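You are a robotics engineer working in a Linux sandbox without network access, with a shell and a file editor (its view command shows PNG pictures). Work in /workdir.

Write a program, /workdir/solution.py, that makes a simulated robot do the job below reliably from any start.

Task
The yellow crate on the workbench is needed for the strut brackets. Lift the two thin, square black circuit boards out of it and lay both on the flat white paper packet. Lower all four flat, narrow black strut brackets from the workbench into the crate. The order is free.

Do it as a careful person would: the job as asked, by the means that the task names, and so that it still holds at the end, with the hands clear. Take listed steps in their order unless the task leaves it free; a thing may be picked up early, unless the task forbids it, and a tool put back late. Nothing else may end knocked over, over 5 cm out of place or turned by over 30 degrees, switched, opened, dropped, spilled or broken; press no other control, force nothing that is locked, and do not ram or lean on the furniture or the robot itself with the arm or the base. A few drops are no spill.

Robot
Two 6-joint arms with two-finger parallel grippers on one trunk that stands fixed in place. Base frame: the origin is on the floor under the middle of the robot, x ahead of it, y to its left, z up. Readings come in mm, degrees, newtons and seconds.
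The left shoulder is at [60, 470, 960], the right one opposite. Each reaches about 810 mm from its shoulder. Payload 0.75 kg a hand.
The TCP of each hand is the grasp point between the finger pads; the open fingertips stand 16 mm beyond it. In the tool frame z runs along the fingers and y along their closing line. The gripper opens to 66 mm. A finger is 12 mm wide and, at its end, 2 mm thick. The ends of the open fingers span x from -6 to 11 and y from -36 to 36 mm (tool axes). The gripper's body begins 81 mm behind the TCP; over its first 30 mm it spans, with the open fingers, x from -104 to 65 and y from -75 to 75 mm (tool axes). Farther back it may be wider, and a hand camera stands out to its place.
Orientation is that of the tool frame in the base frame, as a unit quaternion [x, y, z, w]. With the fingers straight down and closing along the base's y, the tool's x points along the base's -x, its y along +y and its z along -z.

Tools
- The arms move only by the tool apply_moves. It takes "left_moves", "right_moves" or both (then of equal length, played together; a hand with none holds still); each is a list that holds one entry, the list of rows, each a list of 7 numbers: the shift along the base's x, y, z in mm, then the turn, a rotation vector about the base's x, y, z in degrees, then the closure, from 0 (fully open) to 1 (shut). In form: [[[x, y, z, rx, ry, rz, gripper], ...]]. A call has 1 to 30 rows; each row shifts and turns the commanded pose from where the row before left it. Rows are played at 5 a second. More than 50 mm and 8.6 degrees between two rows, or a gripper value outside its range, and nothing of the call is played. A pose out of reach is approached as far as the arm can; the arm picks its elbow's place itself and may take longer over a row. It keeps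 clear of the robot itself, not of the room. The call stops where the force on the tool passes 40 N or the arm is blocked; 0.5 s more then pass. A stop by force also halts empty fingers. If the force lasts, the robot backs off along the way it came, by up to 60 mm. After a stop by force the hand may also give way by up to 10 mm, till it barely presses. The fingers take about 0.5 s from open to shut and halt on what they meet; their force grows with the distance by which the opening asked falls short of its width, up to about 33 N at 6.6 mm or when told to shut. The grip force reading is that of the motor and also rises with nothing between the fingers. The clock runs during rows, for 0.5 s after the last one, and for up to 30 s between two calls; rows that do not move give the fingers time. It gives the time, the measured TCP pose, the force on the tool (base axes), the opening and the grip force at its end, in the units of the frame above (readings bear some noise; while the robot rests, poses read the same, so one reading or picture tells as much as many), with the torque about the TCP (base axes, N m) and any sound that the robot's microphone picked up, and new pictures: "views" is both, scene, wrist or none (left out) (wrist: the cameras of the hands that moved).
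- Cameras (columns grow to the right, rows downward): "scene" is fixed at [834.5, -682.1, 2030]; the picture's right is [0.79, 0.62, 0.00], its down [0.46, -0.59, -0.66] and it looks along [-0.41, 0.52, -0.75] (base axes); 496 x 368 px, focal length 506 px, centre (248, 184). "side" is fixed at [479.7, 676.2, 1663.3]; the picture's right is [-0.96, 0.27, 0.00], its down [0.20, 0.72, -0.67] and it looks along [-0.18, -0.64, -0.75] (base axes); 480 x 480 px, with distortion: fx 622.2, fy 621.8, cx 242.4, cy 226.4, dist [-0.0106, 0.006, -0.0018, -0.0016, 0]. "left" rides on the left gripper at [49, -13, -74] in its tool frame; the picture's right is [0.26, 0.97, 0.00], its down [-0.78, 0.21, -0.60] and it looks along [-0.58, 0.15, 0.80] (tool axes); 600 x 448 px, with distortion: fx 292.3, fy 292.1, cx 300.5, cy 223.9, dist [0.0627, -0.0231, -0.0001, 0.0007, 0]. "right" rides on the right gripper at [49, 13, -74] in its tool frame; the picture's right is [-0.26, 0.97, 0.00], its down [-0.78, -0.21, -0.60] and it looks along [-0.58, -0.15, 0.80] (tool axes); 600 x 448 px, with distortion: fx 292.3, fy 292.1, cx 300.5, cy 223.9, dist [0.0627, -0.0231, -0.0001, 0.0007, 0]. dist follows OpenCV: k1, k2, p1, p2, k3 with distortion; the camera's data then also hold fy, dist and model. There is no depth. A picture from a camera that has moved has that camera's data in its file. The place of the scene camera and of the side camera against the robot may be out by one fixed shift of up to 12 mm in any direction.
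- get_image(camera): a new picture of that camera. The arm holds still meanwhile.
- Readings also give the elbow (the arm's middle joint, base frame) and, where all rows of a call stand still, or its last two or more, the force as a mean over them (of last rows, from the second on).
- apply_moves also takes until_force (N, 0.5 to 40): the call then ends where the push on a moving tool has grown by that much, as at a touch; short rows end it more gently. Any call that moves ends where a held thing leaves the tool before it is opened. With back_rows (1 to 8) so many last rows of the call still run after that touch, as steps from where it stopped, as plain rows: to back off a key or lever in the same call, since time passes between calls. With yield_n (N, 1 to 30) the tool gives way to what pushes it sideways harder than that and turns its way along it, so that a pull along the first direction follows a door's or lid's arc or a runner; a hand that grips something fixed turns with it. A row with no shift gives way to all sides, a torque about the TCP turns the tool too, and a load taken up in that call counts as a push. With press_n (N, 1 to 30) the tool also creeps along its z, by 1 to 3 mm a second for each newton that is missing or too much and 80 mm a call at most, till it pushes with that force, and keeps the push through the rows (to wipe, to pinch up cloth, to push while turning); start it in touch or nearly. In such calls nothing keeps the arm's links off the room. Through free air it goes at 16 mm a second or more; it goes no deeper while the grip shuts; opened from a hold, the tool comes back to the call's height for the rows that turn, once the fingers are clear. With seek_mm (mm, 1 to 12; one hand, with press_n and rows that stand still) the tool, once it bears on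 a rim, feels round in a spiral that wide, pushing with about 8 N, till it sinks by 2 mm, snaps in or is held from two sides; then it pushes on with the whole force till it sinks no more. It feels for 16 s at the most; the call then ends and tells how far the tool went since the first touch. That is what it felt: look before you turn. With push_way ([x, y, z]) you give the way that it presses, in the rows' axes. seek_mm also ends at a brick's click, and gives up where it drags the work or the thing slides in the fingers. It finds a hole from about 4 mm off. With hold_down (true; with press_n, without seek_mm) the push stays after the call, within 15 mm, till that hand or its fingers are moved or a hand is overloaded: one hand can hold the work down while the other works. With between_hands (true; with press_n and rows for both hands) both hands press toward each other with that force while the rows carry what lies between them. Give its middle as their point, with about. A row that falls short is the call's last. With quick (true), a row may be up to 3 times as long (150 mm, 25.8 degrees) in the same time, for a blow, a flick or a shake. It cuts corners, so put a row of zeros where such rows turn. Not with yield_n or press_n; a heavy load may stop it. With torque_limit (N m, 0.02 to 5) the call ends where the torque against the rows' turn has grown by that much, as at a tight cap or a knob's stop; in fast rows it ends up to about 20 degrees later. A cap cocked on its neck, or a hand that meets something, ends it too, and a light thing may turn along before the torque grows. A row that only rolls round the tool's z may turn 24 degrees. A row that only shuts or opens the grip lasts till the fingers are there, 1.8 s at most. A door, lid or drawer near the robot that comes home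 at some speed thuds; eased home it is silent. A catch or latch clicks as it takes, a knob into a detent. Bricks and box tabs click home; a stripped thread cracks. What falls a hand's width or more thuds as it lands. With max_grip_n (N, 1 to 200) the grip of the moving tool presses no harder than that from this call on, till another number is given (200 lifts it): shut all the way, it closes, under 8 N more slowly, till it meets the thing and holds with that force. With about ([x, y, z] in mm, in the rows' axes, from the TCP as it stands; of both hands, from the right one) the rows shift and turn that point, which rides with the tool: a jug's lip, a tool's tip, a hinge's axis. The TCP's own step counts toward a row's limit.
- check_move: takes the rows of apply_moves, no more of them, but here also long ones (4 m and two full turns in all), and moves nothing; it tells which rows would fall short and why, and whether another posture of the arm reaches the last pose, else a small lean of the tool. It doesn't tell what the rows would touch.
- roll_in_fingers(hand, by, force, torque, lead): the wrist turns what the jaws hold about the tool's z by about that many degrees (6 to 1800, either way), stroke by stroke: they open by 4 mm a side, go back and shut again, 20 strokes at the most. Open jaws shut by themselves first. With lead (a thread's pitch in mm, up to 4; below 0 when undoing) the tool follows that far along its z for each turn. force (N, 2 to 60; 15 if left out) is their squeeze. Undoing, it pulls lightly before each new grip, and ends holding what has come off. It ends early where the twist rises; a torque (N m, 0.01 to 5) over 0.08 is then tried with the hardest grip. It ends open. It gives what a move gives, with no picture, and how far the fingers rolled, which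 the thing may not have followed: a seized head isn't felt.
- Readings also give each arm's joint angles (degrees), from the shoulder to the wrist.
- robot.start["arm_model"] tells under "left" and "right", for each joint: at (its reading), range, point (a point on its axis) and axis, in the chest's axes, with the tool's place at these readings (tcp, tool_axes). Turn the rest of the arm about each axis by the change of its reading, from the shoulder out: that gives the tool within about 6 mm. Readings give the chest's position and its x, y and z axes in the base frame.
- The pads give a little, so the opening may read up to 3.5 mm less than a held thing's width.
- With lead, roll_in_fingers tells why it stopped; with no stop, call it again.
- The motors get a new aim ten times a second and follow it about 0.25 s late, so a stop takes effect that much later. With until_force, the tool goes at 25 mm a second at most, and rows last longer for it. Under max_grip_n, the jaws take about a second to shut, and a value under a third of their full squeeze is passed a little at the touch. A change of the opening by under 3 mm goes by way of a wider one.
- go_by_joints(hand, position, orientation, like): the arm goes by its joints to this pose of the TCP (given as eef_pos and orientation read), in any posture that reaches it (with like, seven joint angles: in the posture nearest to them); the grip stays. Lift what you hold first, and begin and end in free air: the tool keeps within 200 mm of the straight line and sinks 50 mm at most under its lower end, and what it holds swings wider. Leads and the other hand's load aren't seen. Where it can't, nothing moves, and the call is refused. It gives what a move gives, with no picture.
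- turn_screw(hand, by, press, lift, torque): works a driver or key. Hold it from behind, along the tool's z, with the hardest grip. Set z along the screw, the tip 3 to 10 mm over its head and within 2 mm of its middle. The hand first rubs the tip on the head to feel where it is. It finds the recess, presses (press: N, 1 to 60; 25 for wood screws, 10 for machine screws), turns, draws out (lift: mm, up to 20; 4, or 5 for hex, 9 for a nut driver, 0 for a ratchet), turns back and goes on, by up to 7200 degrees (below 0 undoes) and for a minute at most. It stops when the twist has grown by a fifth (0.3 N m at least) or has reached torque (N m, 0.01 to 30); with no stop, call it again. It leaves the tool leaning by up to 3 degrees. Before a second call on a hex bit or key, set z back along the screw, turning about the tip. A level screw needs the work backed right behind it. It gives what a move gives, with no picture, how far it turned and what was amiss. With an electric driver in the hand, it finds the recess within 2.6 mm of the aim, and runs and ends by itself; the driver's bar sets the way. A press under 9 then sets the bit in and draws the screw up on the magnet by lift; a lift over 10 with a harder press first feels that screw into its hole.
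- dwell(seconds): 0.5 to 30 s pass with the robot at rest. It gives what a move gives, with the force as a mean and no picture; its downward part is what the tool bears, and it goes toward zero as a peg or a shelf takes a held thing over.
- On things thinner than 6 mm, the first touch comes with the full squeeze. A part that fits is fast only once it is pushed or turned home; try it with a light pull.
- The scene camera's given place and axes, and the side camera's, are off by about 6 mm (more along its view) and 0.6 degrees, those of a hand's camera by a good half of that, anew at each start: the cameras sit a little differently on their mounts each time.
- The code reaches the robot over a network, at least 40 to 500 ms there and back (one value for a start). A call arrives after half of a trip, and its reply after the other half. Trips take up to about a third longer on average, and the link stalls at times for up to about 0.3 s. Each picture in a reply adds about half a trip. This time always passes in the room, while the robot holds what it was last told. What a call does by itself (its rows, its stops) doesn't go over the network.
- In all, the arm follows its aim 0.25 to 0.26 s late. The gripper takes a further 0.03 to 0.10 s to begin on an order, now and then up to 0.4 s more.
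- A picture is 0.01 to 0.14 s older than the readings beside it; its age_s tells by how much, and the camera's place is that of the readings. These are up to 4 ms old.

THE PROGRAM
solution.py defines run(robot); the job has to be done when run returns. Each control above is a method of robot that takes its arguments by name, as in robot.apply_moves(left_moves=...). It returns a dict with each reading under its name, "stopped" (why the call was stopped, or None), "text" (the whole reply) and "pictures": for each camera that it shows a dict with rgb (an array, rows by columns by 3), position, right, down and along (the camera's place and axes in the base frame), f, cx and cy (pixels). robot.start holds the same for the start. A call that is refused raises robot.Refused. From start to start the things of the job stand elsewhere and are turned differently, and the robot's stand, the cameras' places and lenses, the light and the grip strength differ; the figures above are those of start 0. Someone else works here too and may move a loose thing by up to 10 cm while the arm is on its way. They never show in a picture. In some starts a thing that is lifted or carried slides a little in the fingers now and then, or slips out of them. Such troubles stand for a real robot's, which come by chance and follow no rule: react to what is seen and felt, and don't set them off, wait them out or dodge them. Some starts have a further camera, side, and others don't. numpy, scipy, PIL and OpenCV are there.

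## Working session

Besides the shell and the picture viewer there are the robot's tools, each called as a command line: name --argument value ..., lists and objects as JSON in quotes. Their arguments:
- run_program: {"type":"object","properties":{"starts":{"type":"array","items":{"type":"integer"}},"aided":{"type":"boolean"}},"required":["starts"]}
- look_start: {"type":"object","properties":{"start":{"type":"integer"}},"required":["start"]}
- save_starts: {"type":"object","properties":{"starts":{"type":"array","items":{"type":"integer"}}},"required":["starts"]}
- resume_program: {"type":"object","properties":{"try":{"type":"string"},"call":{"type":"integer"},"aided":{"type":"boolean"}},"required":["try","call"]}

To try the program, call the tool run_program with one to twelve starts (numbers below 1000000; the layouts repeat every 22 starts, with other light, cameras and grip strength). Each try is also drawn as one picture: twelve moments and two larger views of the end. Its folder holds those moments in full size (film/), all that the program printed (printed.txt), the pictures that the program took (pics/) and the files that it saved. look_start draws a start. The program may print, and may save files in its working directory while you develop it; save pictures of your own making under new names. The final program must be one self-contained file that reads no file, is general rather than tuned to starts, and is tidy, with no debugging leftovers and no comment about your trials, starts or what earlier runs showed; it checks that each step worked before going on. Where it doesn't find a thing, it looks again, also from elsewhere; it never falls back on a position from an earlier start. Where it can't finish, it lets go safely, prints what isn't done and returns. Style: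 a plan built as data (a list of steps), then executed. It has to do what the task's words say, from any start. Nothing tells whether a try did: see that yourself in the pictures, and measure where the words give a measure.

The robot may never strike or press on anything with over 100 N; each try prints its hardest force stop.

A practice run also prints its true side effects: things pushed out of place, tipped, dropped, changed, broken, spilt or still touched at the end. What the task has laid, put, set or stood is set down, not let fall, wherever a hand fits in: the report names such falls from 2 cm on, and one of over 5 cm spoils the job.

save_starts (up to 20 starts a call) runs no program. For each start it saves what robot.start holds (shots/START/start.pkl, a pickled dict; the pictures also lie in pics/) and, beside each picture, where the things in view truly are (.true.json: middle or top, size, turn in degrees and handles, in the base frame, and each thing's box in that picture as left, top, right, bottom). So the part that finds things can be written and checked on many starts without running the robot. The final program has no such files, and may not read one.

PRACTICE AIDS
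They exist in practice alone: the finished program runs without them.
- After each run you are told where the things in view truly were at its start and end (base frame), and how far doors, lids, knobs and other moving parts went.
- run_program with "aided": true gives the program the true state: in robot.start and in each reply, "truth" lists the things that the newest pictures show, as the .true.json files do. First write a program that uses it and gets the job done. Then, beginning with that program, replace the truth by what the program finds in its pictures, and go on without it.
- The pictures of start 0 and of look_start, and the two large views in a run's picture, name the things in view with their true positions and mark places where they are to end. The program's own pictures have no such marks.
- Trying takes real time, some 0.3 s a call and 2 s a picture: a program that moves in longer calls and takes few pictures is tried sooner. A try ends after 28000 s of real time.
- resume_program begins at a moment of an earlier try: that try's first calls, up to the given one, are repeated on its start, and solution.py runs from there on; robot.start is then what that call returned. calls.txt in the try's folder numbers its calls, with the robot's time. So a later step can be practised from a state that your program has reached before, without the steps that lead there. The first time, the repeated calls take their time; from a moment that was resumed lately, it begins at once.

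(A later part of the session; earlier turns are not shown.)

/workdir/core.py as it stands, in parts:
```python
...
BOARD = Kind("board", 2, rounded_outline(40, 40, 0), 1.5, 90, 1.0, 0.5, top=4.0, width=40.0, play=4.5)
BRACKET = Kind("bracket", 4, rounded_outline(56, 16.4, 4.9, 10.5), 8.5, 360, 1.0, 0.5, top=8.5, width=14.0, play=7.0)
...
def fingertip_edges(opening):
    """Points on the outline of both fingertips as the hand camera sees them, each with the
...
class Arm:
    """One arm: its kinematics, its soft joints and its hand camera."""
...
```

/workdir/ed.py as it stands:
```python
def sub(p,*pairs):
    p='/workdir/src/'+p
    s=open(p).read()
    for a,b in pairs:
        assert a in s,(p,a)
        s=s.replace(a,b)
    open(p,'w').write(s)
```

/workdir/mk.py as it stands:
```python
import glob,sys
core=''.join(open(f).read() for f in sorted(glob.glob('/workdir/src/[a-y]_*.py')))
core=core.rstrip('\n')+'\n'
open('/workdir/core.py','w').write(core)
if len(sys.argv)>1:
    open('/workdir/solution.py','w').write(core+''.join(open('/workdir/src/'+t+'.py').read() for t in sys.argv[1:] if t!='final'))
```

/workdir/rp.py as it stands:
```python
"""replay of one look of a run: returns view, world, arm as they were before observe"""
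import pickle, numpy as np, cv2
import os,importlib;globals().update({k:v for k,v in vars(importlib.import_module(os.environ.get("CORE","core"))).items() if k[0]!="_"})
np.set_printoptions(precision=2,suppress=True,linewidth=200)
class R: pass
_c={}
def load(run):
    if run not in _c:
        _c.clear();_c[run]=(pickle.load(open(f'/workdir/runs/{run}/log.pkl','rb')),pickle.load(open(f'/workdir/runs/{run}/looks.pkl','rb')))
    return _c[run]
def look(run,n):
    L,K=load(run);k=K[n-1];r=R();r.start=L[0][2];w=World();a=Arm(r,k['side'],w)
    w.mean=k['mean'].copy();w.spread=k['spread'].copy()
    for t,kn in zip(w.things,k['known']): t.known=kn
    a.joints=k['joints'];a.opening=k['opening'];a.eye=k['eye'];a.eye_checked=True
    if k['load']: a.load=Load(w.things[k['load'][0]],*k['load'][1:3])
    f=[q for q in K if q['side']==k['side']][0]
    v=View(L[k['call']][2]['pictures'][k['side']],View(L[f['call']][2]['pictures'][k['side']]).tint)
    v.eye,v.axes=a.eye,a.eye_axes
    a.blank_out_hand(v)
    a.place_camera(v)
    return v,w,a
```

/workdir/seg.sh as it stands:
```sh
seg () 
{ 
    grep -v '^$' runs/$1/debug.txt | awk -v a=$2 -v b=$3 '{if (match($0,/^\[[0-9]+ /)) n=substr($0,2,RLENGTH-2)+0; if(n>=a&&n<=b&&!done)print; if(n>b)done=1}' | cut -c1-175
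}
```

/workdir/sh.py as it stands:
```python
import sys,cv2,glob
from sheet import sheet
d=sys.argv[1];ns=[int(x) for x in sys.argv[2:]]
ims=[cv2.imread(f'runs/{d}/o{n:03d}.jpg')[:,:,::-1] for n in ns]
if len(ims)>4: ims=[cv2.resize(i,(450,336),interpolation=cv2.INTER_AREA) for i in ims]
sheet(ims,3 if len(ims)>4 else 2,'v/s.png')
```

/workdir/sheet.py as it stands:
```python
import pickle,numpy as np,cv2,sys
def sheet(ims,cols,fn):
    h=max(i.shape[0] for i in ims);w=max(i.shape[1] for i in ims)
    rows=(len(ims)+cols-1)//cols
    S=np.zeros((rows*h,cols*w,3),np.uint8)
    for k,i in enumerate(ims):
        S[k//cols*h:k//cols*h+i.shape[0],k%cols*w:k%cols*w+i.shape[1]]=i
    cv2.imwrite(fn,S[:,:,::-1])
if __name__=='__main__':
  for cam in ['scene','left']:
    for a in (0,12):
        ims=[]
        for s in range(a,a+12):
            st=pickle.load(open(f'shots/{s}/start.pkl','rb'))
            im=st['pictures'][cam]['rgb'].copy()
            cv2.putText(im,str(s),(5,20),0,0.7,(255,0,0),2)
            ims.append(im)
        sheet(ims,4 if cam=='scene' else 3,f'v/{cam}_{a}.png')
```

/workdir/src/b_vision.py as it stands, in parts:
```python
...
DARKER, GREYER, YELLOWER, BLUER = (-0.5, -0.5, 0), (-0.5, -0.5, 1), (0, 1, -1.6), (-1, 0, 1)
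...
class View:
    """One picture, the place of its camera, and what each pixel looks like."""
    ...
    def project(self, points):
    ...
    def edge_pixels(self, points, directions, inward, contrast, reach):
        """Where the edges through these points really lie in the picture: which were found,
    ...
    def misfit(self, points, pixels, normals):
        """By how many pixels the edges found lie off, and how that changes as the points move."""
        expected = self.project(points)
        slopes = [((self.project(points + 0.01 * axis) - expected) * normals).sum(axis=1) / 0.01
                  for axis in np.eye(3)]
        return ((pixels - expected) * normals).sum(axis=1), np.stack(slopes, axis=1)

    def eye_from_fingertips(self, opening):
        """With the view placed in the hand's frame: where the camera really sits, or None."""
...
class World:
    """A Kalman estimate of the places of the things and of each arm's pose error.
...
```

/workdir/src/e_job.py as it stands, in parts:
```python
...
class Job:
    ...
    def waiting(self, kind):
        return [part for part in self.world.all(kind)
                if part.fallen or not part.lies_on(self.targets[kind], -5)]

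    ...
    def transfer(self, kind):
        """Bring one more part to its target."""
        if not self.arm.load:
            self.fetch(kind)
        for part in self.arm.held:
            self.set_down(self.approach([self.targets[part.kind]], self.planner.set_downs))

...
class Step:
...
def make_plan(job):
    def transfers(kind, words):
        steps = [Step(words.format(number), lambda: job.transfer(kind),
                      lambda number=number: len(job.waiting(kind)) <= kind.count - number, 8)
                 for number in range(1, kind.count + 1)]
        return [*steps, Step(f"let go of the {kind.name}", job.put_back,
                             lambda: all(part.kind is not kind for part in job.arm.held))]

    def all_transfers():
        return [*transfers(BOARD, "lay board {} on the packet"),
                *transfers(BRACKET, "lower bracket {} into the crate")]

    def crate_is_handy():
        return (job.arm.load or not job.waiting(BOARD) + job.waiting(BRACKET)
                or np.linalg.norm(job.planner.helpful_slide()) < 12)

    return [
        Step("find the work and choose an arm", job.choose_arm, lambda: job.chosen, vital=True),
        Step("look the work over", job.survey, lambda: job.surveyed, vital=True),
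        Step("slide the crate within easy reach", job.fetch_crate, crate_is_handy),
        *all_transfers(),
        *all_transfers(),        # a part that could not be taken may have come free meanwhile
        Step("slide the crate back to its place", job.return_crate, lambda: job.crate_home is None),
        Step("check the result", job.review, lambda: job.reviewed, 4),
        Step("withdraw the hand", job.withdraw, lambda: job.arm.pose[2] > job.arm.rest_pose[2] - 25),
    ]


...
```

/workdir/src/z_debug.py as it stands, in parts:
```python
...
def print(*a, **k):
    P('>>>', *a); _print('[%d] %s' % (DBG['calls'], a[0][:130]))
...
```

View /workdir/v/s.png

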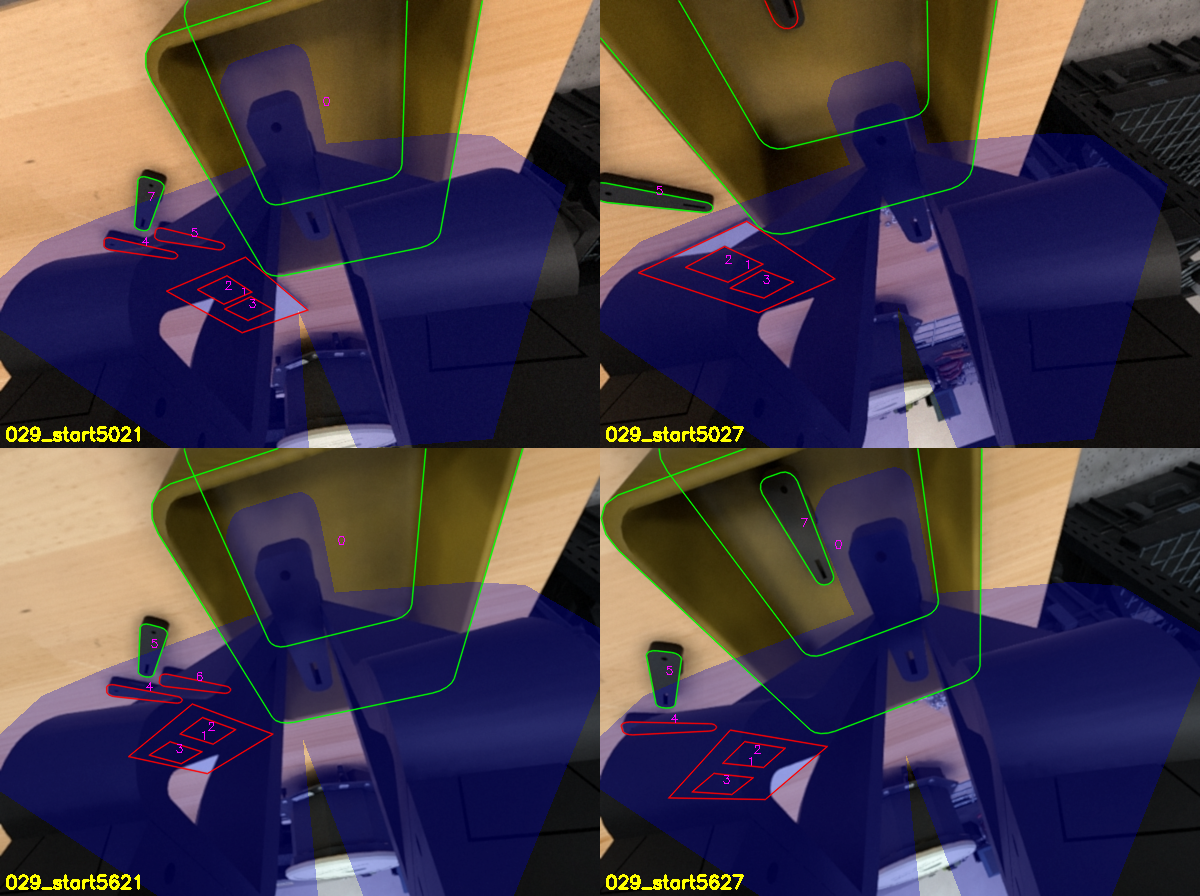

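```bash
cd /workdir; source seg.sh; seg 029_start50 1 56 | grep -E "look|>>>|disc|aim|PLACED|touch|grip|distr" | cut -c1-150; python3 sh.py 029_start50 4 5 6 7 11 12
```

```text
[1 0s]   discovered crate 0 [393. -26.  -5.]
[1 0s]   discovered packet 1 [ 593. -136.   15.]
[1 0s]   discovered bracket 4 [ 476.  -187.  -127.5]
[1 0s]   discovered bracket 5 [ 477.  -144.  -127.5]
[1 0s]   discovered bracket 6 [ 425. -210. -120.]
[1 0s]   discovered bracket 7 [ 440. -162.  -30.]
[4 7s]   discovered packet 1 [ 590.7 -155.4   20. ]
[4 7s]   discovered bracket 4 [ 479.7 -202.4 -127.5]
[4 7s]   discovered bracket 7 [ 434.7 -173.4  142.5]
[4 7s]   discovered bracket 6 [ 428.7 -227.4 -120. ]
[4 7s]   discovered bracket 5 [ 479.7 -159.4 -127.5]
[4 7s] look 1 [ 428 -183 1063   16   -1    5] -s--ssss 
[6 13s] look 2 [ 449 -189 1006   61   -4    1] -s--ssss pa0.85/0.45 br0.87/1.00 br0.85/0.94 br0.88/0.84 br0.84/0.87
[8 17s] look 3 [ 537 -173 1031   32   17    0] -s--kkkk pa0.84/0.99
[10 22s]   discovered crate 0 [407.2 -21.9   0. ]
[10 22s]   discovered board 2 [432.5 -23.6   0. ]
[10 22s]   discovered board 3 [381.5 -22.6   0. ]
[10 22s] look 4 [ 349  -47 1041   28    7    0] skssskss br0.73/0.72 br0.67/0.98 br0.83/0.93
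[12 26s] look 5 [ 375  -59 1031   52    6    1] skssssks cr0.85/0.68 bo0.88/1.00 bo0.91/1.00 br0.81/0.72 br0.76/0.94 br0.83/0.96
[15 32s] look 6 [424 -28 999  -1  18   5] skskssks cr0.90/0.38 bo0.90/0.98 br0.83/0.56 br0.88/0.44 br0.77/0.96
[17 36s] look 7 [425 -27 947  -1  15   1] kksskkkk bo0.88/1.00 bo0.81/0.35
[23 44s] look 8 [430 -25 922  -1  14   1] kksskkkk bo0.81/0.98 bo0.89/0.35
[24 46s]  aim board 2 [427.4 -25.5 905.8   0.5  13.5  -0. ] cost 3.1
[26 50s]   touch 1.3 off [-0.4  0.4  1.3  0.   0.   0.2] lead [ 1.2 -1.3  0.6] F [0.3, -0.6, 9.5]
[27 52s]   grip 39.2 11.7 [427.7 -25.7 906.9   0.9  13.8  -0.2]
[30 60s] look 9 [ 569 -153  943   19   19    1] ks-kkkkk pa0.62/0.29
[35 68s]  aim packet 1 [ 569.2 -151.   907.2   19.6   14.6    0. ] cost 0.3
[37 72s]   touch -0.7 off [-0.1 -0.5 -0.7  0.1 -0.  -0.3] lead [ 1.3 -1.   0.6] F [-12.3, -9.0, 7.1]
[41 77s] look 10 [ 569 -151  995   20   23    2] ksskkkkk pa0.88/0.57 bo0.75/0.69
[41 77s] PLACED 404,-24,0 600,-142,15 570,-151,19 378,-26,0 482,-189,-127 484,-145,-126 431,-212,-124 439,-158,139
[44 82s] look 11 [ 373  -56 1039   52    7    0] ssssssks cr0.81/0.69 pa0.91/0.35 bo0.70/0.92 bo0.91/1.00 br0.82/0.68 br0.77/0.94 br0.82/0.97
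[47 88s] look 12 [381 -21 994   0  11   5] skkskkss cr0.92/0.42 bo0.86/1.00 br0.79/0.36 br0.79/0.39
[49 92s] look 13 [381 -21 947   1   8   1] kkkskkkk bo0.78/0.99
[55 100s] look 14 [382 -22 915   0   8   0] kkkskkkk bo0.85/0.62
[56 102s]  aim board 3 [380.8 -22.  905.4   0.8   6.8  -0.2] cost 3.5
```

View /workdir/v/s.png

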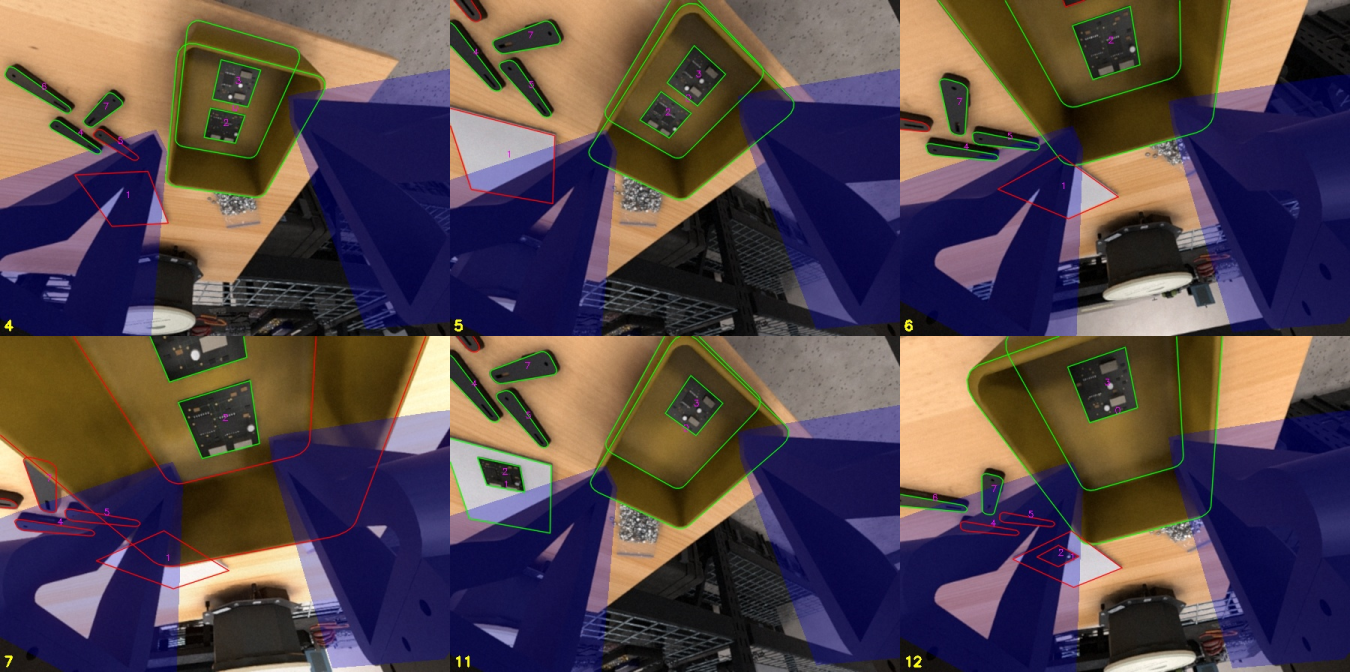

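```bash
cd /workdir; cat > /tmp/e7.py <<'EOF'
import sys; sys.path.insert(0,'/workdir')
from ed import sub
sub('e_job.py',
('''    def transfers(kind, words):
        steps = [Step(words.format(number), lambda: job.transfer(kind),
                      lambda number=number: len(job.waiting(kind)) <= kind.count - number, 8)
''','''    def transfers(kind, words, attempts):
        steps = [Step(words.format(number), lambda: job.transfer(kind),
                      lambda number=number: len(job.waiting(kind)) <= kind.count - number, attempts)
'''),
('''    def all_transfers():
        return [*transfers(BOARD, "lay board {} on the packet"),
                *transfers(BRACKET, "lower bracket {} into the crate")]
''','''    def round_of_transfers(attempts):
        return [*transfers(BOARD, "lay board {} on the packet", attempts),
                *transfers(BRACKET, "lower bracket {} into the crate", attempts)]
'''),
('''        *all_transfers(),
        *all_transfers(),        # a part that could not be taken may have come free meanwhile
''','''        *round_of_transfers(8),
        *round_of_transfers(5),      # a part that could not be taken may have come free meanwhile
'''))
EOF
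python3 /tmp/e7.py; python3 mk.py z_debug
```

```text
(no output)
```

run_program --starts '[57,58,59,60,61,62,64,65,66,67,68,74]'

```text
start 57: the program ran to its end; ended at 61 s after 26 calls; force stops 0; side effects: none; picture: runs/031_start57/film.png
truly, at the start (base frame, mm): square sensor board middle [364.0, -20.0, 907.0], turned -90.0 degrees; white packet middle [580.0, -245.0, 902.0], turned -148.0 degrees; square sensor board middle [415.0, -20.0, 908.0], turned -90.0 degrees; strut bracket middle [427.0, -153.0, 904.0], turned 141.0 degrees; yellow crate middle [389.0, -20.0, 936.0], turned -90.0 degrees; strut bracket middle [472.0, -140.0, 904.0], turned -126.0 degrees; strut bracket middle [470.0, -184.0, 904.0], turned -127.0 degrees; strut bracket middle [419.0, -207.0, 904.0], turned -124.0 degrees; nut bag middle [548.0, 34.0, 909.0], turned -63.0 degrees
truly, at the end (base frame, mm): square sensor board middle [364.0, -20.0, 907.0], turned -90.0 degrees; white packet middle [580.0, -245.0, 902.0], turned -148.0 degrees; square sensor board middle [415.0, -20.0, 908.0], turned -90.0 degrees; strut bracket middle [427.0, -153.0, 904.0], turned 141.0 degrees; yellow crate middle [389.0, -20.0, 936.0], turned -90.0 degrees; strut bracket middle [472.0, -140.0, 904.0], turned -126.0 degrees; strut bracket middle [470.0, -184.0, 904.0], turned -127.0 degrees; strut bracket middle [419.0, -207.0, 904.0], turned -124.0 degrees; nut bag middle [548.0, 34.0, 909.0], turned -63.0 degrees; lock nut middle [557.0, -8.0, 902.0], turned -90.0 degrees; lock nut middle [565.0, 0.0, 902.0], turned -70.0 degrees
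[10] look the work over: the hand camera has not seen its fingertips clearly
[18] look the work over: the hand camera has not seen its fingertips clearly
[26] look the work over: the hand camera has not seen its fingertips clearly
[26] Not done: look the work over; lay board 1 on the packet; lay board 2 on the packet; lower bracket 1 into the crate; lower bracket

start 58: the program ran to its end; ended at 349 s after 194 calls; force stops 0; side effects: none; picture: runs/031_start58/film.png
truly, at the start (base frame, mm): square sensor board middle [364.0, -20.0, 907.0], turned -90.0 degrees; white packet middle [586.0, -168.0, 902.0], turned 53.0 degrees; square sensor board middle [415.0, -20.0, 908.0], turned -90.0 degrees; strut bracket middle [427.0, -153.0, 904.0], turned 141.0 degrees; yellow crate middle [389.0, -20.0, 936.0], turned -90.0 degrees; strut bracket middle [472.0, -140.0, 904.0], turned -126.0 degrees; strut bracket middle [470.0, -183.0, 904.0], turned -127.0 degrees; strut bracket middle [419.0, -206.0, 904.0], turned -124.0 degrees; nut bag middle [548.0, 34.0, 909.0], turned -63.0 degrees
truly, at the end (base frame, mm): square sensor board middle [601.0, -190.0, 907.0], turned -46.0 degrees; white packet middle [584.0, -165.0, 902.0], turned 53.0 degrees; square sensor board middle [559.0, -149.0, 907.0], turned -41.0 degrees; strut bracket middle [423.0, -6.0, 908.0], turned -173.0 degrees; yellow crate middle [388.0, -21.0, 935.0], turned -89.0 degrees; strut bracket middle [355.0, -38.0, 908.0], turned -179.0 degrees; strut bracket middle [365.0, -9.0, 908.0], turned -176.0 degrees; strut bracket middle [417.0, -34.0, 908.0], turned 179.0 degrees; hex driver middle [372.0, -757.0, 909.0], turned 73.0 degrees; hex driver middle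 [489.0, -765.0, 908.0], turned 4.0 degrees
[194] The job is done.

start 59: the program ran to its end; ended at 322 s after 177 calls; force stops 0; side effects: none; picture: runs/031_start59/film.png
truly, at the start (base frame, mm): square sensor board middle [314.0, -70.0, 907.0], turned -90.0 degrees; white packet middle [523.0, -247.0, 902.0], turned 13.0 degrees; square sensor board middle [365.0, -70.0, 908.0], turned -90.0 degrees; strut bracket middle [377.0, -203.0, 904.0], turned 141.0 degrees; yellow crate middle [339.0, -70.0, 936.0], turned -90.0 degrees; strut bracket middle [422.0, -190.0, 904.0], turned -126.0 degrees; strut bracket middle [420.0, -233.0, 904.0], turned -127.0 degrees; strut bracket middle [369.0, -256.0, 904.0], turned -124.0 degrees; nut bag middle [498.0, -16.0, 909.0], turned -63.0 degrees
truly, at the end (base frame, mm): square sensor board middle [514.0, -216.0, 907.0], turned -74.0 degrees; white packet middle [524.0, -247.0, 902.0], turned 13.0 degrees; square sensor board middle [530.0, -277.0, 907.0], turned -74.0 degrees; strut bracket middle [306.0, -53.0, 908.0], turned -179.0 degrees; yellow crate middle [339.0, -70.0, 935.0], turned -89.0 degrees; strut bracket middle [363.0, -55.0, 908.0], turned -177.0 degrees; strut bracket middle [311.0, -83.0, 908.0], turned -177.0 degrees; strut bracket middle [372.0, -83.0, 908.0], turned 178.0 degrees; cap screw middle [388.0, -782.0, 902.0], turned 111.0 degrees; hex driver middle [439.0, -815.0, 908.0], turned 4.0 degrees
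[177] The job is done.

start 60: the program ran to its end; ended at 345 s after 217 calls; force stops 0; side effects: none; picture: runs/031_start60/film.png
truly, at the start (base frame, mm): square sensor board middle [364.0, -70.0, 907.0], turned -90.0 degrees; white packet middle [583.0, -278.0, 902.0], turned -163.0 degrees; square sensor board middle [415.0, -70.0, 908.0], turned -90.0 degrees; strut bracket middle [427.0, -203.0, 904.0], turned 141.0 degrees; yellow crate middle [389.0, -70.0, 936.0], turned -90.0 degrees; strut bracket middle [472.0, -190.0, 904.0], turned -126.0 degrees; strut bracket middle [470.0, -234.0, 904.0], turned -127.0 degrees; strut bracket middle [419.0, -257.0, 904.0], turned -124.0 degrees
truly, at the end (base frame, mm): square sensor board middle [573.0, -247.0, 907.0], turned -72.0 degrees; white packet middle [582.0, -276.0, 902.0], turned -163.0 degrees; square sensor board middle [585.0, -309.0, 907.0], turned 108.0 degrees; strut bracket middle [358.0, -59.0, 908.0], turned 180.0 degrees; yellow crate middle [388.0, -73.0, 935.0], turned -89.0 degrees; strut bracket middle [358.0, -87.0, 908.0], turned 178.0 degrees; strut bracket middle [421.0, -54.0, 908.0], turned -177.0 degrees; strut bracket middle [421.0, -85.0, 908.0], turned -176.0 degrees; cap screw middle [438.0, -782.0, 902.0], turned 111.0 degrees
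[25] lay board 1 on the packet: stopped in row 8 (right hand): the held thing left the tool; the commanded pose is now the measured one
[69] lay board 2 on the packet: stopped in row 24 (right hand): the held thing left the tool; the commanded pose is now the measured on
[217] The job is done.

start 61: the program ran to its end; ended at 308 s after 186 calls; force stops 0; side effects: none; picture: runs/031_start61/film.png
truly, at the start (base frame, mm): square sensor board middle [364.0, -20.0, 907.0], turned -90.0 degrees; white packet middle [581.0, -148.0, 902.0], turned 78.0 degrees; square sensor board middle [415.0, -20.0, 908.0], turned -90.0 degrees; strut bracket middle [427.0, -153.0, 904.0], turned 141.0 degrees; yellow crate middle [389.0, -20.0, 936.0], turned -90.0 degrees; strut bracket middle [472.0, -140.0, 904.0], turned -126.0 degrees; strut bracket middle [470.0, -183.0, 904.0], turned -127.0 degrees; strut bracket middle [419.0, -206.0, 904.0], turned -124.0 degrees; nut bag middle [548.0, 34.0, 909.0], turned -63.0 degrees
truly, at the end (base frame, mm): square sensor board middle [597.0, -162.0, 907.0], turned -38.0 degrees; white packet middle [577.0, -146.0, 902.0], turned 78.0 degrees; square sensor board middle [549.0, -140.0, 907.0], turned -26.0 degrees; strut bracket middle [420.0, -26.0, 917.0], turned 178.0 degrees; yellow crate middle [389.0, -16.0, 935.0], turned -89.0 degrees; strut bracket middle [356.0, -31.0, 908.0], turned -179.0 degrees; strut bracket middle [369.0, -3.0, 908.0], turned -177.0 degrees; strut bracket middle [418.0, -28.0, 908.0], turned -179.0 degrees; hex driver middle [372.0, -757.0, 909.0], turned 73.0 degrees; hex driver middle [489.0, -765.0, 908.0], turned 4.0 degrees
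[186] The job is done.

start 62: the program ran to its end; ended at 55 s after 26 calls; force stops 0; side effects: none; picture: runs/031_start62/film.png
truly, at the start (base frame, mm): square sensor board middle [364.0, -20.0, 907.0], turned -90.0 degrees; white packet middle [580.0, -139.0, 902.0], turned 163.0 degrees; square sensor board middle [415.0, -20.0, 908.0], turned -90.0 degrees; strut bracket middle [427.0, -153.0, 904.0], turned 141.0 degrees; yellow crate middle [389.0, -20.0, 936.0], turned -90.0 degrees; strut bracket middle [472.0, -140.0, 904.0], turned -126.0 degrees; strut bracket middle [470.0, -183.0, 904.0], turned -127.0 degrees; strut bracket middle [419.0, -206.0, 904.0], turned -124.0 degrees
truly, at the end (base frame, mm): square sensor board middle [364.0, -20.0, 907.0], turned -90.0 degrees; white packet middle [580.0, -139.0, 902.0], turned 163.0 degrees; square sensor board middle [415.0, -20.0, 908.0], turned -90.0 degrees; strut bracket middle [427.0, -153.0, 904.0], turned 141.0 degrees; yellow crate middle [389.0, -20.0, 936.0], turned -90.0 degrees; strut bracket middle [472.0, -140.0, 904.0], turned -126.0 degrees; strut bracket middle [470.0, -183.0, 904.0], turned -127.0 degrees; strut bracket middle [419.0, -206.0, 904.0], turned -124.0 degrees; nut bag middle [548.0, 34.0, 909.0], turned -63.0 degrees; lock nut middle [557.0, -8.0, 902.0], turned -90.0 degrees; lock nut middle [565.0, 0.0, 902.0], turned -70.0 degrees
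[10] look the work over: the hand camera has not seen its fingertips clearly
[18] look the work over: the hand camera has not seen its fingertips clearly
[26] look the work over: the hand camera has not seen its fingertips clearly
[26] Not done: look the work over; lay board 1 on the packet; lay board 2 on the packet; lower bracket 1 into the crate; lower bracket

start 64: the program ran to its end; ended at 351 s after 185 calls; force stops 0; side effects: none; picture: runs/031_start64/film.png
truly, at the start (base frame, mm): square sensor board middle [364.0, -20.0, 907.0], turned -90.0 degrees; white packet middle [553.0, -129.0, 902.0], turned -179.0 degrees; square sensor board middle [415.0, -20.0, 908.0], turned -90.0 degrees; strut bracket middle [427.0, -153.0, 904.0], turned 141.0 degrees; yellow crate middle [389.0, -20.0, 936.0], turned -90.0 degrees; strut bracket middle [472.0, -140.0, 904.0], turned -126.0 degrees; strut bracket middle [470.0, -183.0, 904.0], turned -127.0 degrees; strut bracket middle [419.0, -206.0, 904.0], turned -124.0 degrees; nut bag middle [548.0, 34.0, 909.0], turned -63.0 degrees
truly, at the end (base frame, mm): square sensor board middle [543.0, -104.0, 907.0], turned -73.0 degrees; white packet middle [554.0, -129.0, 902.0], turned -180.0 degrees; square sensor board middle [551.0, -160.0, 907.0], turned -81.0 degrees; strut bracket middle [420.0, -32.0, 917.0], turned 180.0 degrees; yellow crate middle [388.0, -22.0, 935.0], turned -89.0 degrees; strut bracket middle [360.0, -39.0, 908.0], turned 178.0 degrees; strut bracket middle [369.0, -9.0, 908.0], turned -176.0 degrees; strut bracket middle [421.0, -31.0, 908.0], turned -179.0 degrees; cap screw middle [438.0, -732.0, 902.0], turned 111.0 degrees; hex driver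 middle [372.0, -757.0, 909.0], turned 73.0 degrees; hex driver middle [489.0, -765.0, 908.0], turned 4.0 degrees; cap screw middle [447.0, -798.0, 919.0], turned -84.0 degrees; cap screw middle [450.0, -805.0, 918.0], turned 120.0 degrees; cap screw middle [445.0, -813.0, 915.0], turned 55.0 degrees; cap screw middle [454.0, -813.0, 918.0], turned 80.0 degrees
[185] The job is done.

start 65: the program ran to its end; ended at 371 s after 185 calls; force stops 0; side effects: none; picture: runs/031_start65/film.png
truly, at the start (base frame, mm): square sensor board middle [414.0, -70.0, 907.0], turned -90.0 degrees; white packet middle [639.0, -284.0, 902.0], turned 76.0 degrees; square sensor board middle [465.0, -70.0, 908.0], turned -90.0 degrees; strut bracket middle [477.0, -203.0, 904.0], turned 141.0 degrees; yellow crate middle [439.0, -70.0, 936.0], turned -90.0 degrees; strut bracket middle [522.0, -190.0, 904.0], turned -126.0 degrees; strut bracket middle [520.0, -233.0, 904.0], turned -127.0 degrees; strut bracket middle [469.0, -256.0, 904.0], turned -124.0 degrees; nut bag middle [598.0, -16.0, 909.0], turned -63.0 degrees
truly, at the end (base frame, mm): square sensor board middle [657.0, -296.0, 907.0], turned -96.0 degrees; white packet middle [640.0, -285.0, 902.0], turned 76.0 degrees; square sensor board middle [608.0, -279.0, 907.0], turned -99.0 degrees; strut bracket middle [472.0, -51.0, 908.0], turned -174.0 degrees; yellow crate middle [437.0, -69.0, 935.0], turned -89.0 degrees; strut bracket middle [407.0, -87.0, 908.0], turned 179.0 degrees; strut bracket middle [415.0, -57.0, 908.0], turned -177.0 degrees; strut bracket middle [466.0, -80.0, 908.0], turned -178.0 degrees
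[185] The job is done.

start 66: the program ran to its end; ended at 322 s after 179 calls; force stops 0; side effects: none; picture: runs/031_start66/film.png
truly, at the start (base frame, mm): square sensor board middle [272.0, 173.0, 907.0], turned -45.0 degrees; white packet middle [522.0, 255.0, 902.0], turned -113.0 degrees; square sensor board middle [307.0, 208.0, 908.0], turned -45.0 degrees; strut bracket middle [410.0, 123.0, 904.0], turned -174.0 degrees; yellow crate middle [289.0, 190.0, 936.0], turned -45.0 degrees; strut bracket middle [432.0, 164.0, 904.0], turned -81.0 degrees; strut bracket middle [462.0, 132.0, 904.0], turned -82.0 degrees; strut bracket middle [442.0, 79.0, 904.0], turned -79.0 degrees; nut bag middle [364.0, 341.0, 909.0], turned -18.0 degrees; lock nut middle [399.0, 329.0, 902.0], turned -25.0 degrees; lock nut middle [400.0, 317.0, 902.0], turned -45.0 degrees; round pod lid middle [616.0, 449.0, 1014.0], turned -17.0 degrees; parachute pod middle [616.0, 449.0, 955.0], turned -17.0 degrees
truly, at the end (base frame, mm): square sensor board middle [549.0, 244.0, 907.0], turned 66.0 degrees; white packet middle [523.0, 255.0, 902.0], turned -113.0 degrees; square sensor board middle [489.0, 269.0, 907.0], turned 66.0 degrees; strut bracket middle [298.0, 223.0, 908.0], turned -132.0 degrees; yellow crate middle [289.0, 190.0, 935.0], turned -44.0 degrees; strut bracket middle [320.0, 203.0, 908.0], turned 45.0 degrees; strut bracket middle [276.0, 159.0, 908.0], turned -133.0 degrees; strut bracket middle [257.0, 177.0, 908.0], turned -132.0 degrees; nut bag middle [364.0, 342.0, 909.0], turned -18.0 degrees; lock nut middle [399.0, 329.0, 902.0], turned -25.0 degrees; lock nut middle [400.0, 317.0, 902.0], turned -45.0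 degrees; round pod lid middle [616.0, 449.0, 1014.0], turned -17.0 degrees; parachute pod middle [616.0, 449.0, 955.0], turned -17.0 degrees
[179] The job is done.

start 67: the program ran to its end; ended at 307 s after 189 calls; force stops 0; side effects: none; picture: runs/031_start67/film.png
truly, at the start (base frame, mm): square sensor board middle [414.0, -70.0, 907.0], turned -90.0 degrees; white packet middle [627.0, -196.0, 902.0], turned -108.0 degrees; square sensor board middle [465.0, -70.0, 908.0], turned -90.0 degrees; strut bracket middle [477.0, -203.0, 904.0], turned 141.0 degrees; yellow crate middle [439.0, -70.0, 936.0], turned -90.0 degrees; strut bracket middle [522.0, -190.0, 904.0], turned -126.0 degrees; strut bracket middle [520.0, -234.0, 904.0], turned -127.0 degrees; strut bracket middle [469.0, -257.0, 904.0], turned -124.0 degrees
truly, at the end (base frame, mm): square sensor board middle [597.0, -198.0, 907.0], turned -41.0 degrees; white packet middle [626.0, -195.0, 902.0], turned -108.0 degrees; square sensor board middle [653.0, -212.0, 907.0], turned -94.0 degrees; strut bracket middle [404.0, -78.0, 908.0], turned 176.0 degrees; yellow crate middle [436.0, -63.0, 935.0], turned -92.0 degrees; strut bracket middle [407.0, -50.0, 908.0], turned -179.0 degrees; strut bracket middle [470.0, -52.0, 908.0], turned 180.0 degrees; strut bracket middle [463.0, -78.0, 908.0], turned 177.0 degrees
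[189] The job is done.

start 68: the program ran to its end; ended at 377 s after 182 calls; force stops 0; side effects: none; picture: runs/031_start68/film.png
truly, at the start (base frame, mm): square sensor board middle [364.0, -20.0, 907.0], turned -90.0 degrees; white packet middle [566.0, -156.0, 902.0], turned -179.0 degrees; square sensor board middle [415.0, -20.0, 908.0], turned -90.0 degrees; strut bracket middle [427.0, -153.0, 904.0], turned 141.0 degrees; yellow crate middle [389.0, -20.0, 936.0], turned -90.0 degrees; strut bracket middle [472.0, -140.0, 904.0], turned -126.0 degrees; strut bracket middle [470.0, -184.0, 904.0], turned -127.0 degrees; strut bracket middle [419.0, -207.0, 904.0], turned -124.0 degrees; nut bag middle [548.0, 34.0, 909.0], turned -63.0 degrees
truly, at the end (base frame, mm): square sensor board middle [560.0, -132.0, 907.0], turned -73.0 degrees; white packet middle [566.0, -157.0, 902.0], turned -179.0 degrees; square sensor board middle [569.0, -187.0, 907.0], turned -81.0 degrees; strut bracket middle [419.0, -7.0, 908.0], turned -177.0 degrees; yellow crate middle [388.0, -21.0, 935.0], turned -89.0 degrees; strut bracket middle [356.0, -39.0, 908.0], turned -177.0 degrees; strut bracket middle [363.0, -10.0, 908.0], turned -178.0 degrees; strut bracket middle [414.0, -34.0, 908.0], turned 180.0 degrees; hex driver middle [372.0, -757.0, 909.0], turned 73.0 degrees; hex driver middle [489.0, -766.0, 908.0], turned 4.0 degrees
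[182] The job is done.

start 74: the program ran to its end; ended at 396 s after 215 calls; force stops 0; side effects: none; picture: runs/031_start74/film.png
truly, at the start (base frame, mm): square sensor board middle [414.0, 30.0, 907.0], turned -90.0 degrees; white packet middle [635.0, -160.0, 902.0], turned -172.0 degrees; square sensor board middle [465.0, 30.0, 908.0], turned -90.0 degrees; strut bracket middle [477.0, -103.0, 904.0], turned 141.0 degrees; yellow crate middle [439.0, 30.0, 936.0], turned -90.0 degrees; strut bracket middle [522.0, -90.0, 904.0], turned -126.0 degrees; strut bracket middle [520.0, -134.0, 904.0], turned -127.0 degrees; strut bracket middle [469.0, -157.0, 904.0], turned -124.0 degrees; nut bag middle [598.0, 84.0, 909.0], turned -63.0 degrees
truly, at the end (base frame, mm): square sensor board middle [622.0, -193.0, 907.0], turned -74.0 degrees; white packet middle [635.0, -160.0, 902.0], turned -172.0 degrees; square sensor board middle [619.0, -135.0, 907.0], turned -69.0 degrees; strut bracket middle [428.0, 46.0, 917.0], turned 0.0 degrees; yellow crate middle [444.0, 28.0, 935.0], turned -90.0 degrees; strut bracket middle [477.0, 34.0, 908.0], turned -96.0 degrees; strut bracket middle [424.0, 20.0, 908.0], turned -176.0 degrees; strut bracket middle [427.0, 50.0, 908.0], turned -176.0 degrees; hex driver middle [422.0, -707.0, 909.0], turned 73.0 degrees; hex driver middle [539.0, -716.0, 908.0], turned 4.0 degrees; screw drawer middle [538.0, -757.0, 923.0], turned -76.0 degrees
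[215] The job is done.
```

```bash
cd /workdir; cat > t30.py <<'EOF'
from rp import *
from sheet import sheet
import sys
ims=[]
for run in sys.argv[1:]:
    L,K=load(run);r=R();r.start=L[0][2]
    for k in K[:4]:
        a=Arm(r,k['side'],World());v=View(L[k['call']][2]['pictures'][k['side']]);v.eye,v.axes=a.eye,a.eye_axes
        op=k['opening'];points,directions,inward=fingertip_edges(op);p0=v.project(points)
        res=v.eye_from_fingertips(op)
        found,pixels,normals=v.edge_pixels(points,directions,inward,DARKER,2);err,_=v.misfit(points,pixels,normals)
        ag=(found&(np.abs(err)<1)).reshape(2,3,-1).mean(axis=2)
        print(run,k['call'],op,res is not None,v.eye-a.eye,ag.ravel(),'found',found.reshape(2,3,-1).mean(axis=2).ravel(),'level %.0f'%v.level)
        if k is K[1]:
            p1=v.project(points);im=cv2.resize(v.rgb.astype(np.uint8),None,fx=3,fy=3,interpolation=cv2.INTER_CUBIC)
            for p in p0: cv2.circle(im,tuple((p*3+1).astype(int)),1,(255,0,0),-1)
            for p in p1: cv2.circle(im,tuple((p*3+1).astype(int)),1,(0,255,0),-1)
            ims.append(im[250:750,300:1600])
cv2.imwrite('v/s.png',np.vstack(ims)[:,:,::-1])
EOF
python3 t30.py 031_start57 031_start62
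```

```text
031_start57 4 66.0 False [ 1.72  2.92 -1.11] [1.  0.7 0.9 0.  0.  0.7] found [1.  0.7 0.9 0.5 0.3 0.8] level 155
031_start57 6 66.0 False [ 1.7   2.99 -1.53] [0.8 0.  0.9 0.7 0.  0.8] found [0.8 0.5 0.9 0.7 0.5 0.8] level 245
031_start57 8 66.0 False [ 1.7   2.96 -1.37] [0.5 0.4 0.7 0.4 0.  0.7] found [0.5 0.6 0.7 0.6 0.5 0.8] level 254
031_start57 10 66.0 False [ 1.35  2.93 -1.37] [1.  0.  0.7 0.  0.8 1. ] found [1.  0.  0.7 0.3 0.8 1. ] level 205
031_start62 4 65.9 False [-4.41 -2.17  8.71] [0.6 0.8 0.8 0.9 0.  0. ] found [0.6 0.8 0.8 0.9 0.  0.1] level 178
031_start62 6 65.9 False [-4.23 -1.99  8.41] [0.9 0.9 0.8 0.  0.1 0.7] found [0.9 0.9 0.8 0.7 0.1 0.7] level 180
031_start62 8 65.9 False [-3.3  -2.22  8.64] [1.  0.  0.  0.8 1.  1. ] found [1.  0.  0.  0.8 1.  1. ] level 168
031_start62 10 65.9 False [-3.32 -2.23  8.73] [0.9 0.  0.  1.  0.9 0.6] found [0.9 0.  0.  1.  0.9 0.6] level 186
```

View /workdir/v/s.png

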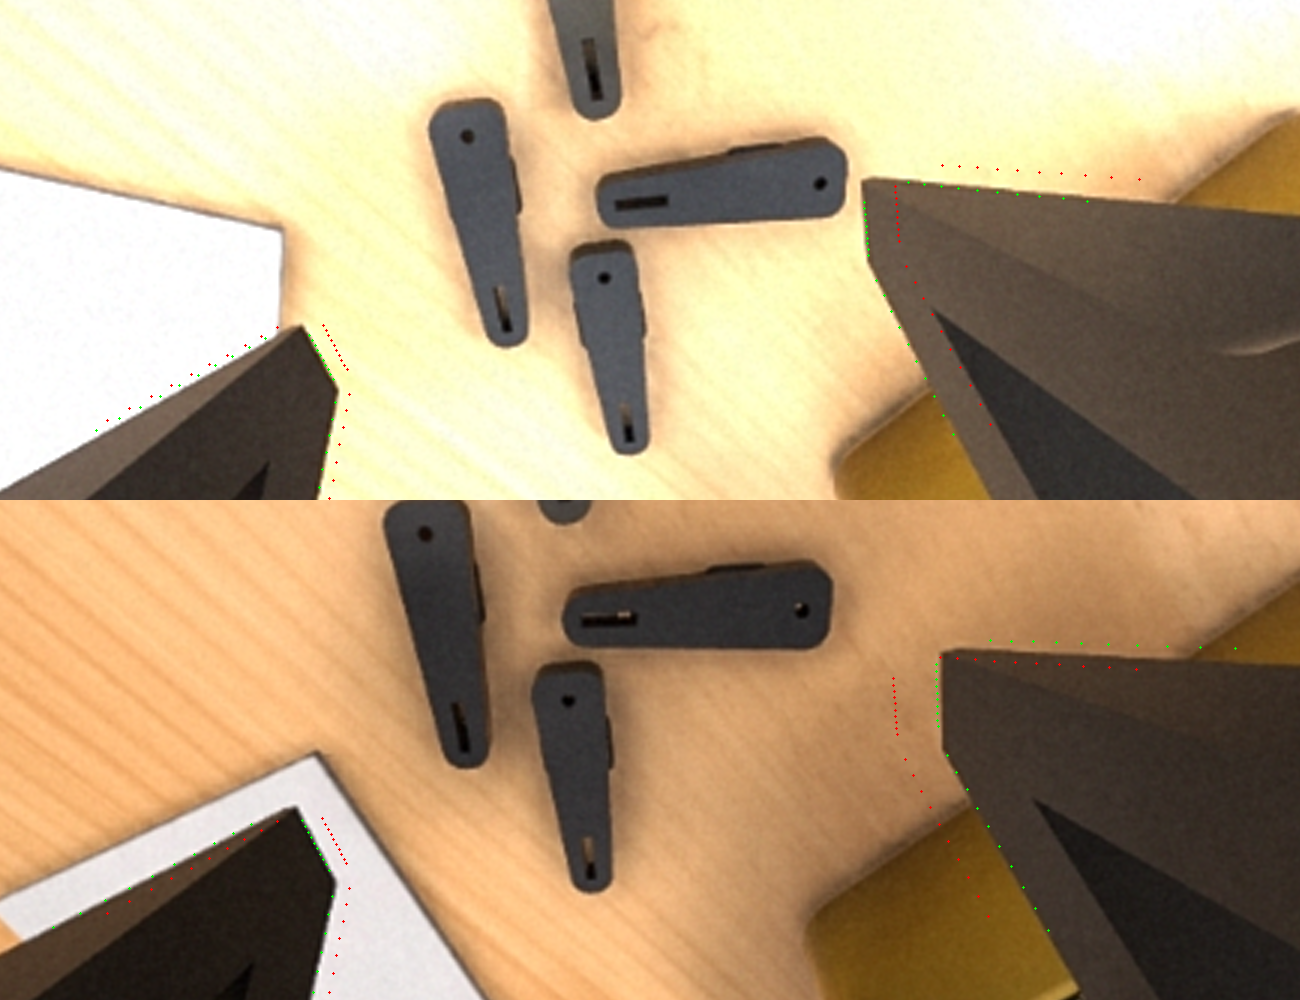

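```bash
cd /workdir && ls && wc -l src/*.py && cat t30.py && ls runs | tail -50
```

```text
__pycache__
an1.py
an2.py
an3.py
an4.py
an4b.py
an5.py
an6.py
bp.py
cb.py
core.py
core_v2.py
core_v3.py
core_v4.py
cr.py
cs.py
dev.py
draw.py
ed.py
exp.py
final_v1.py
fitdev.py
jl.py
kin.py
ld.py
mk.py
pics
rp.py
runs
seg.sh
sh.py
sheet.py
shots
shu.py
shv.py
sl.py
solution.py
src
src_v1
src_v2
src_v3
start0
t1.py
t10.py
t11.py
t12.py
t13.py
t14.py
t15.py
t16.py
t17.py
t18.py
t19.py
t2.py
t20.py
t21.py
t22.py
t23.py
t24.py
t25.py
t26.py
t27.py
t28.py
t29.py
t3.py
t30.py
t4.py
t5.py
t6.py
t7.py
t8.py
t9.py
tj.py
tr.py
truths.py
v
  223 src/a_geometry.py
  408 src/b_vision.py
  308 src/c_arm.py
  223 src/d_plan.py
  363 src/e_job.py
   15 src/z_back.py
   74 src/z_debug.py
   22 src/z_drop.py
  100 src/z_grip.py
   32 src/z_move.py
   16 src/z_shuttle.py
 1784 total
from rp import *
from sheet import sheet
import sys
ims=[]
for run in sys.argv[1:]:
    L,K=load(run);r=R();r.start=L[0][2]
    for k in K[:4]:
        a=Arm(r,k['side'],World());v=View(L[k['call']][2]['pictures'][k['side']]);v.eye,v.axes=a.eye,a.eye_axes
        op=k['opening'];points,directions,inward=fingertip_edges(op);p0=v.project(points)
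        res=v.eye_from_fingertips(op)
        found,pixels,normals=v.edge_pixels(points,directions,inward,DARKER,2);err,_=v.misfit(points,pixels,normals)
        ag=(found&(np.abs(err)<1)).reshape(2,3,-1).mean(axis=2)
        print(run,k['call'],op,res is not None,v.eye-a.eye,ag.ravel(),'found',found.reshape(2,3,-1).mean(axis=2).ravel(),'level %.0f'%v.level)
        if k is K[1]:
            p1=v.project(points);im=cv2.resize(v.rgb.astype(np.uint8),None,fx=3,fy=3,interpolation=cv2.INTER_CUBIC)
            for p in p0: cv2.circle(im,tuple((p*3+1).astype(int)),1,(255,0,0),-1)
            for p in p1: cv2.circle(im,tuple((p*3+1).astype(int)),1,(0,255,0),-1)
            ims.append(im[250:750,300:1600])
cv2.imwrite('v/s.png',np.vstack(ims)[:,:,::-1])
022_start17
022_start23
022_start8
023_start16
023_start17
023_start18
023_start19
023_start23
023_start8
024_start40
024_start41
024_start42
024_start43
024_start44
024_start45
025_start41
025_start45
026_start41
027_start45
028_start19
029_start46
029_start47
029_start48
029_start49
029_start50
029_start51
029_start52
029_start53
029_start54
029_start55
029_start56
029_start63
030_start0
030_start12
030_start15
030_start2
030_start48
030_start6
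031_start57
031_start58
031_start59
031_start60
031_start61
031_start62
031_start64
031_start65
031_start66
031_start67
031_start68
031_start74
```

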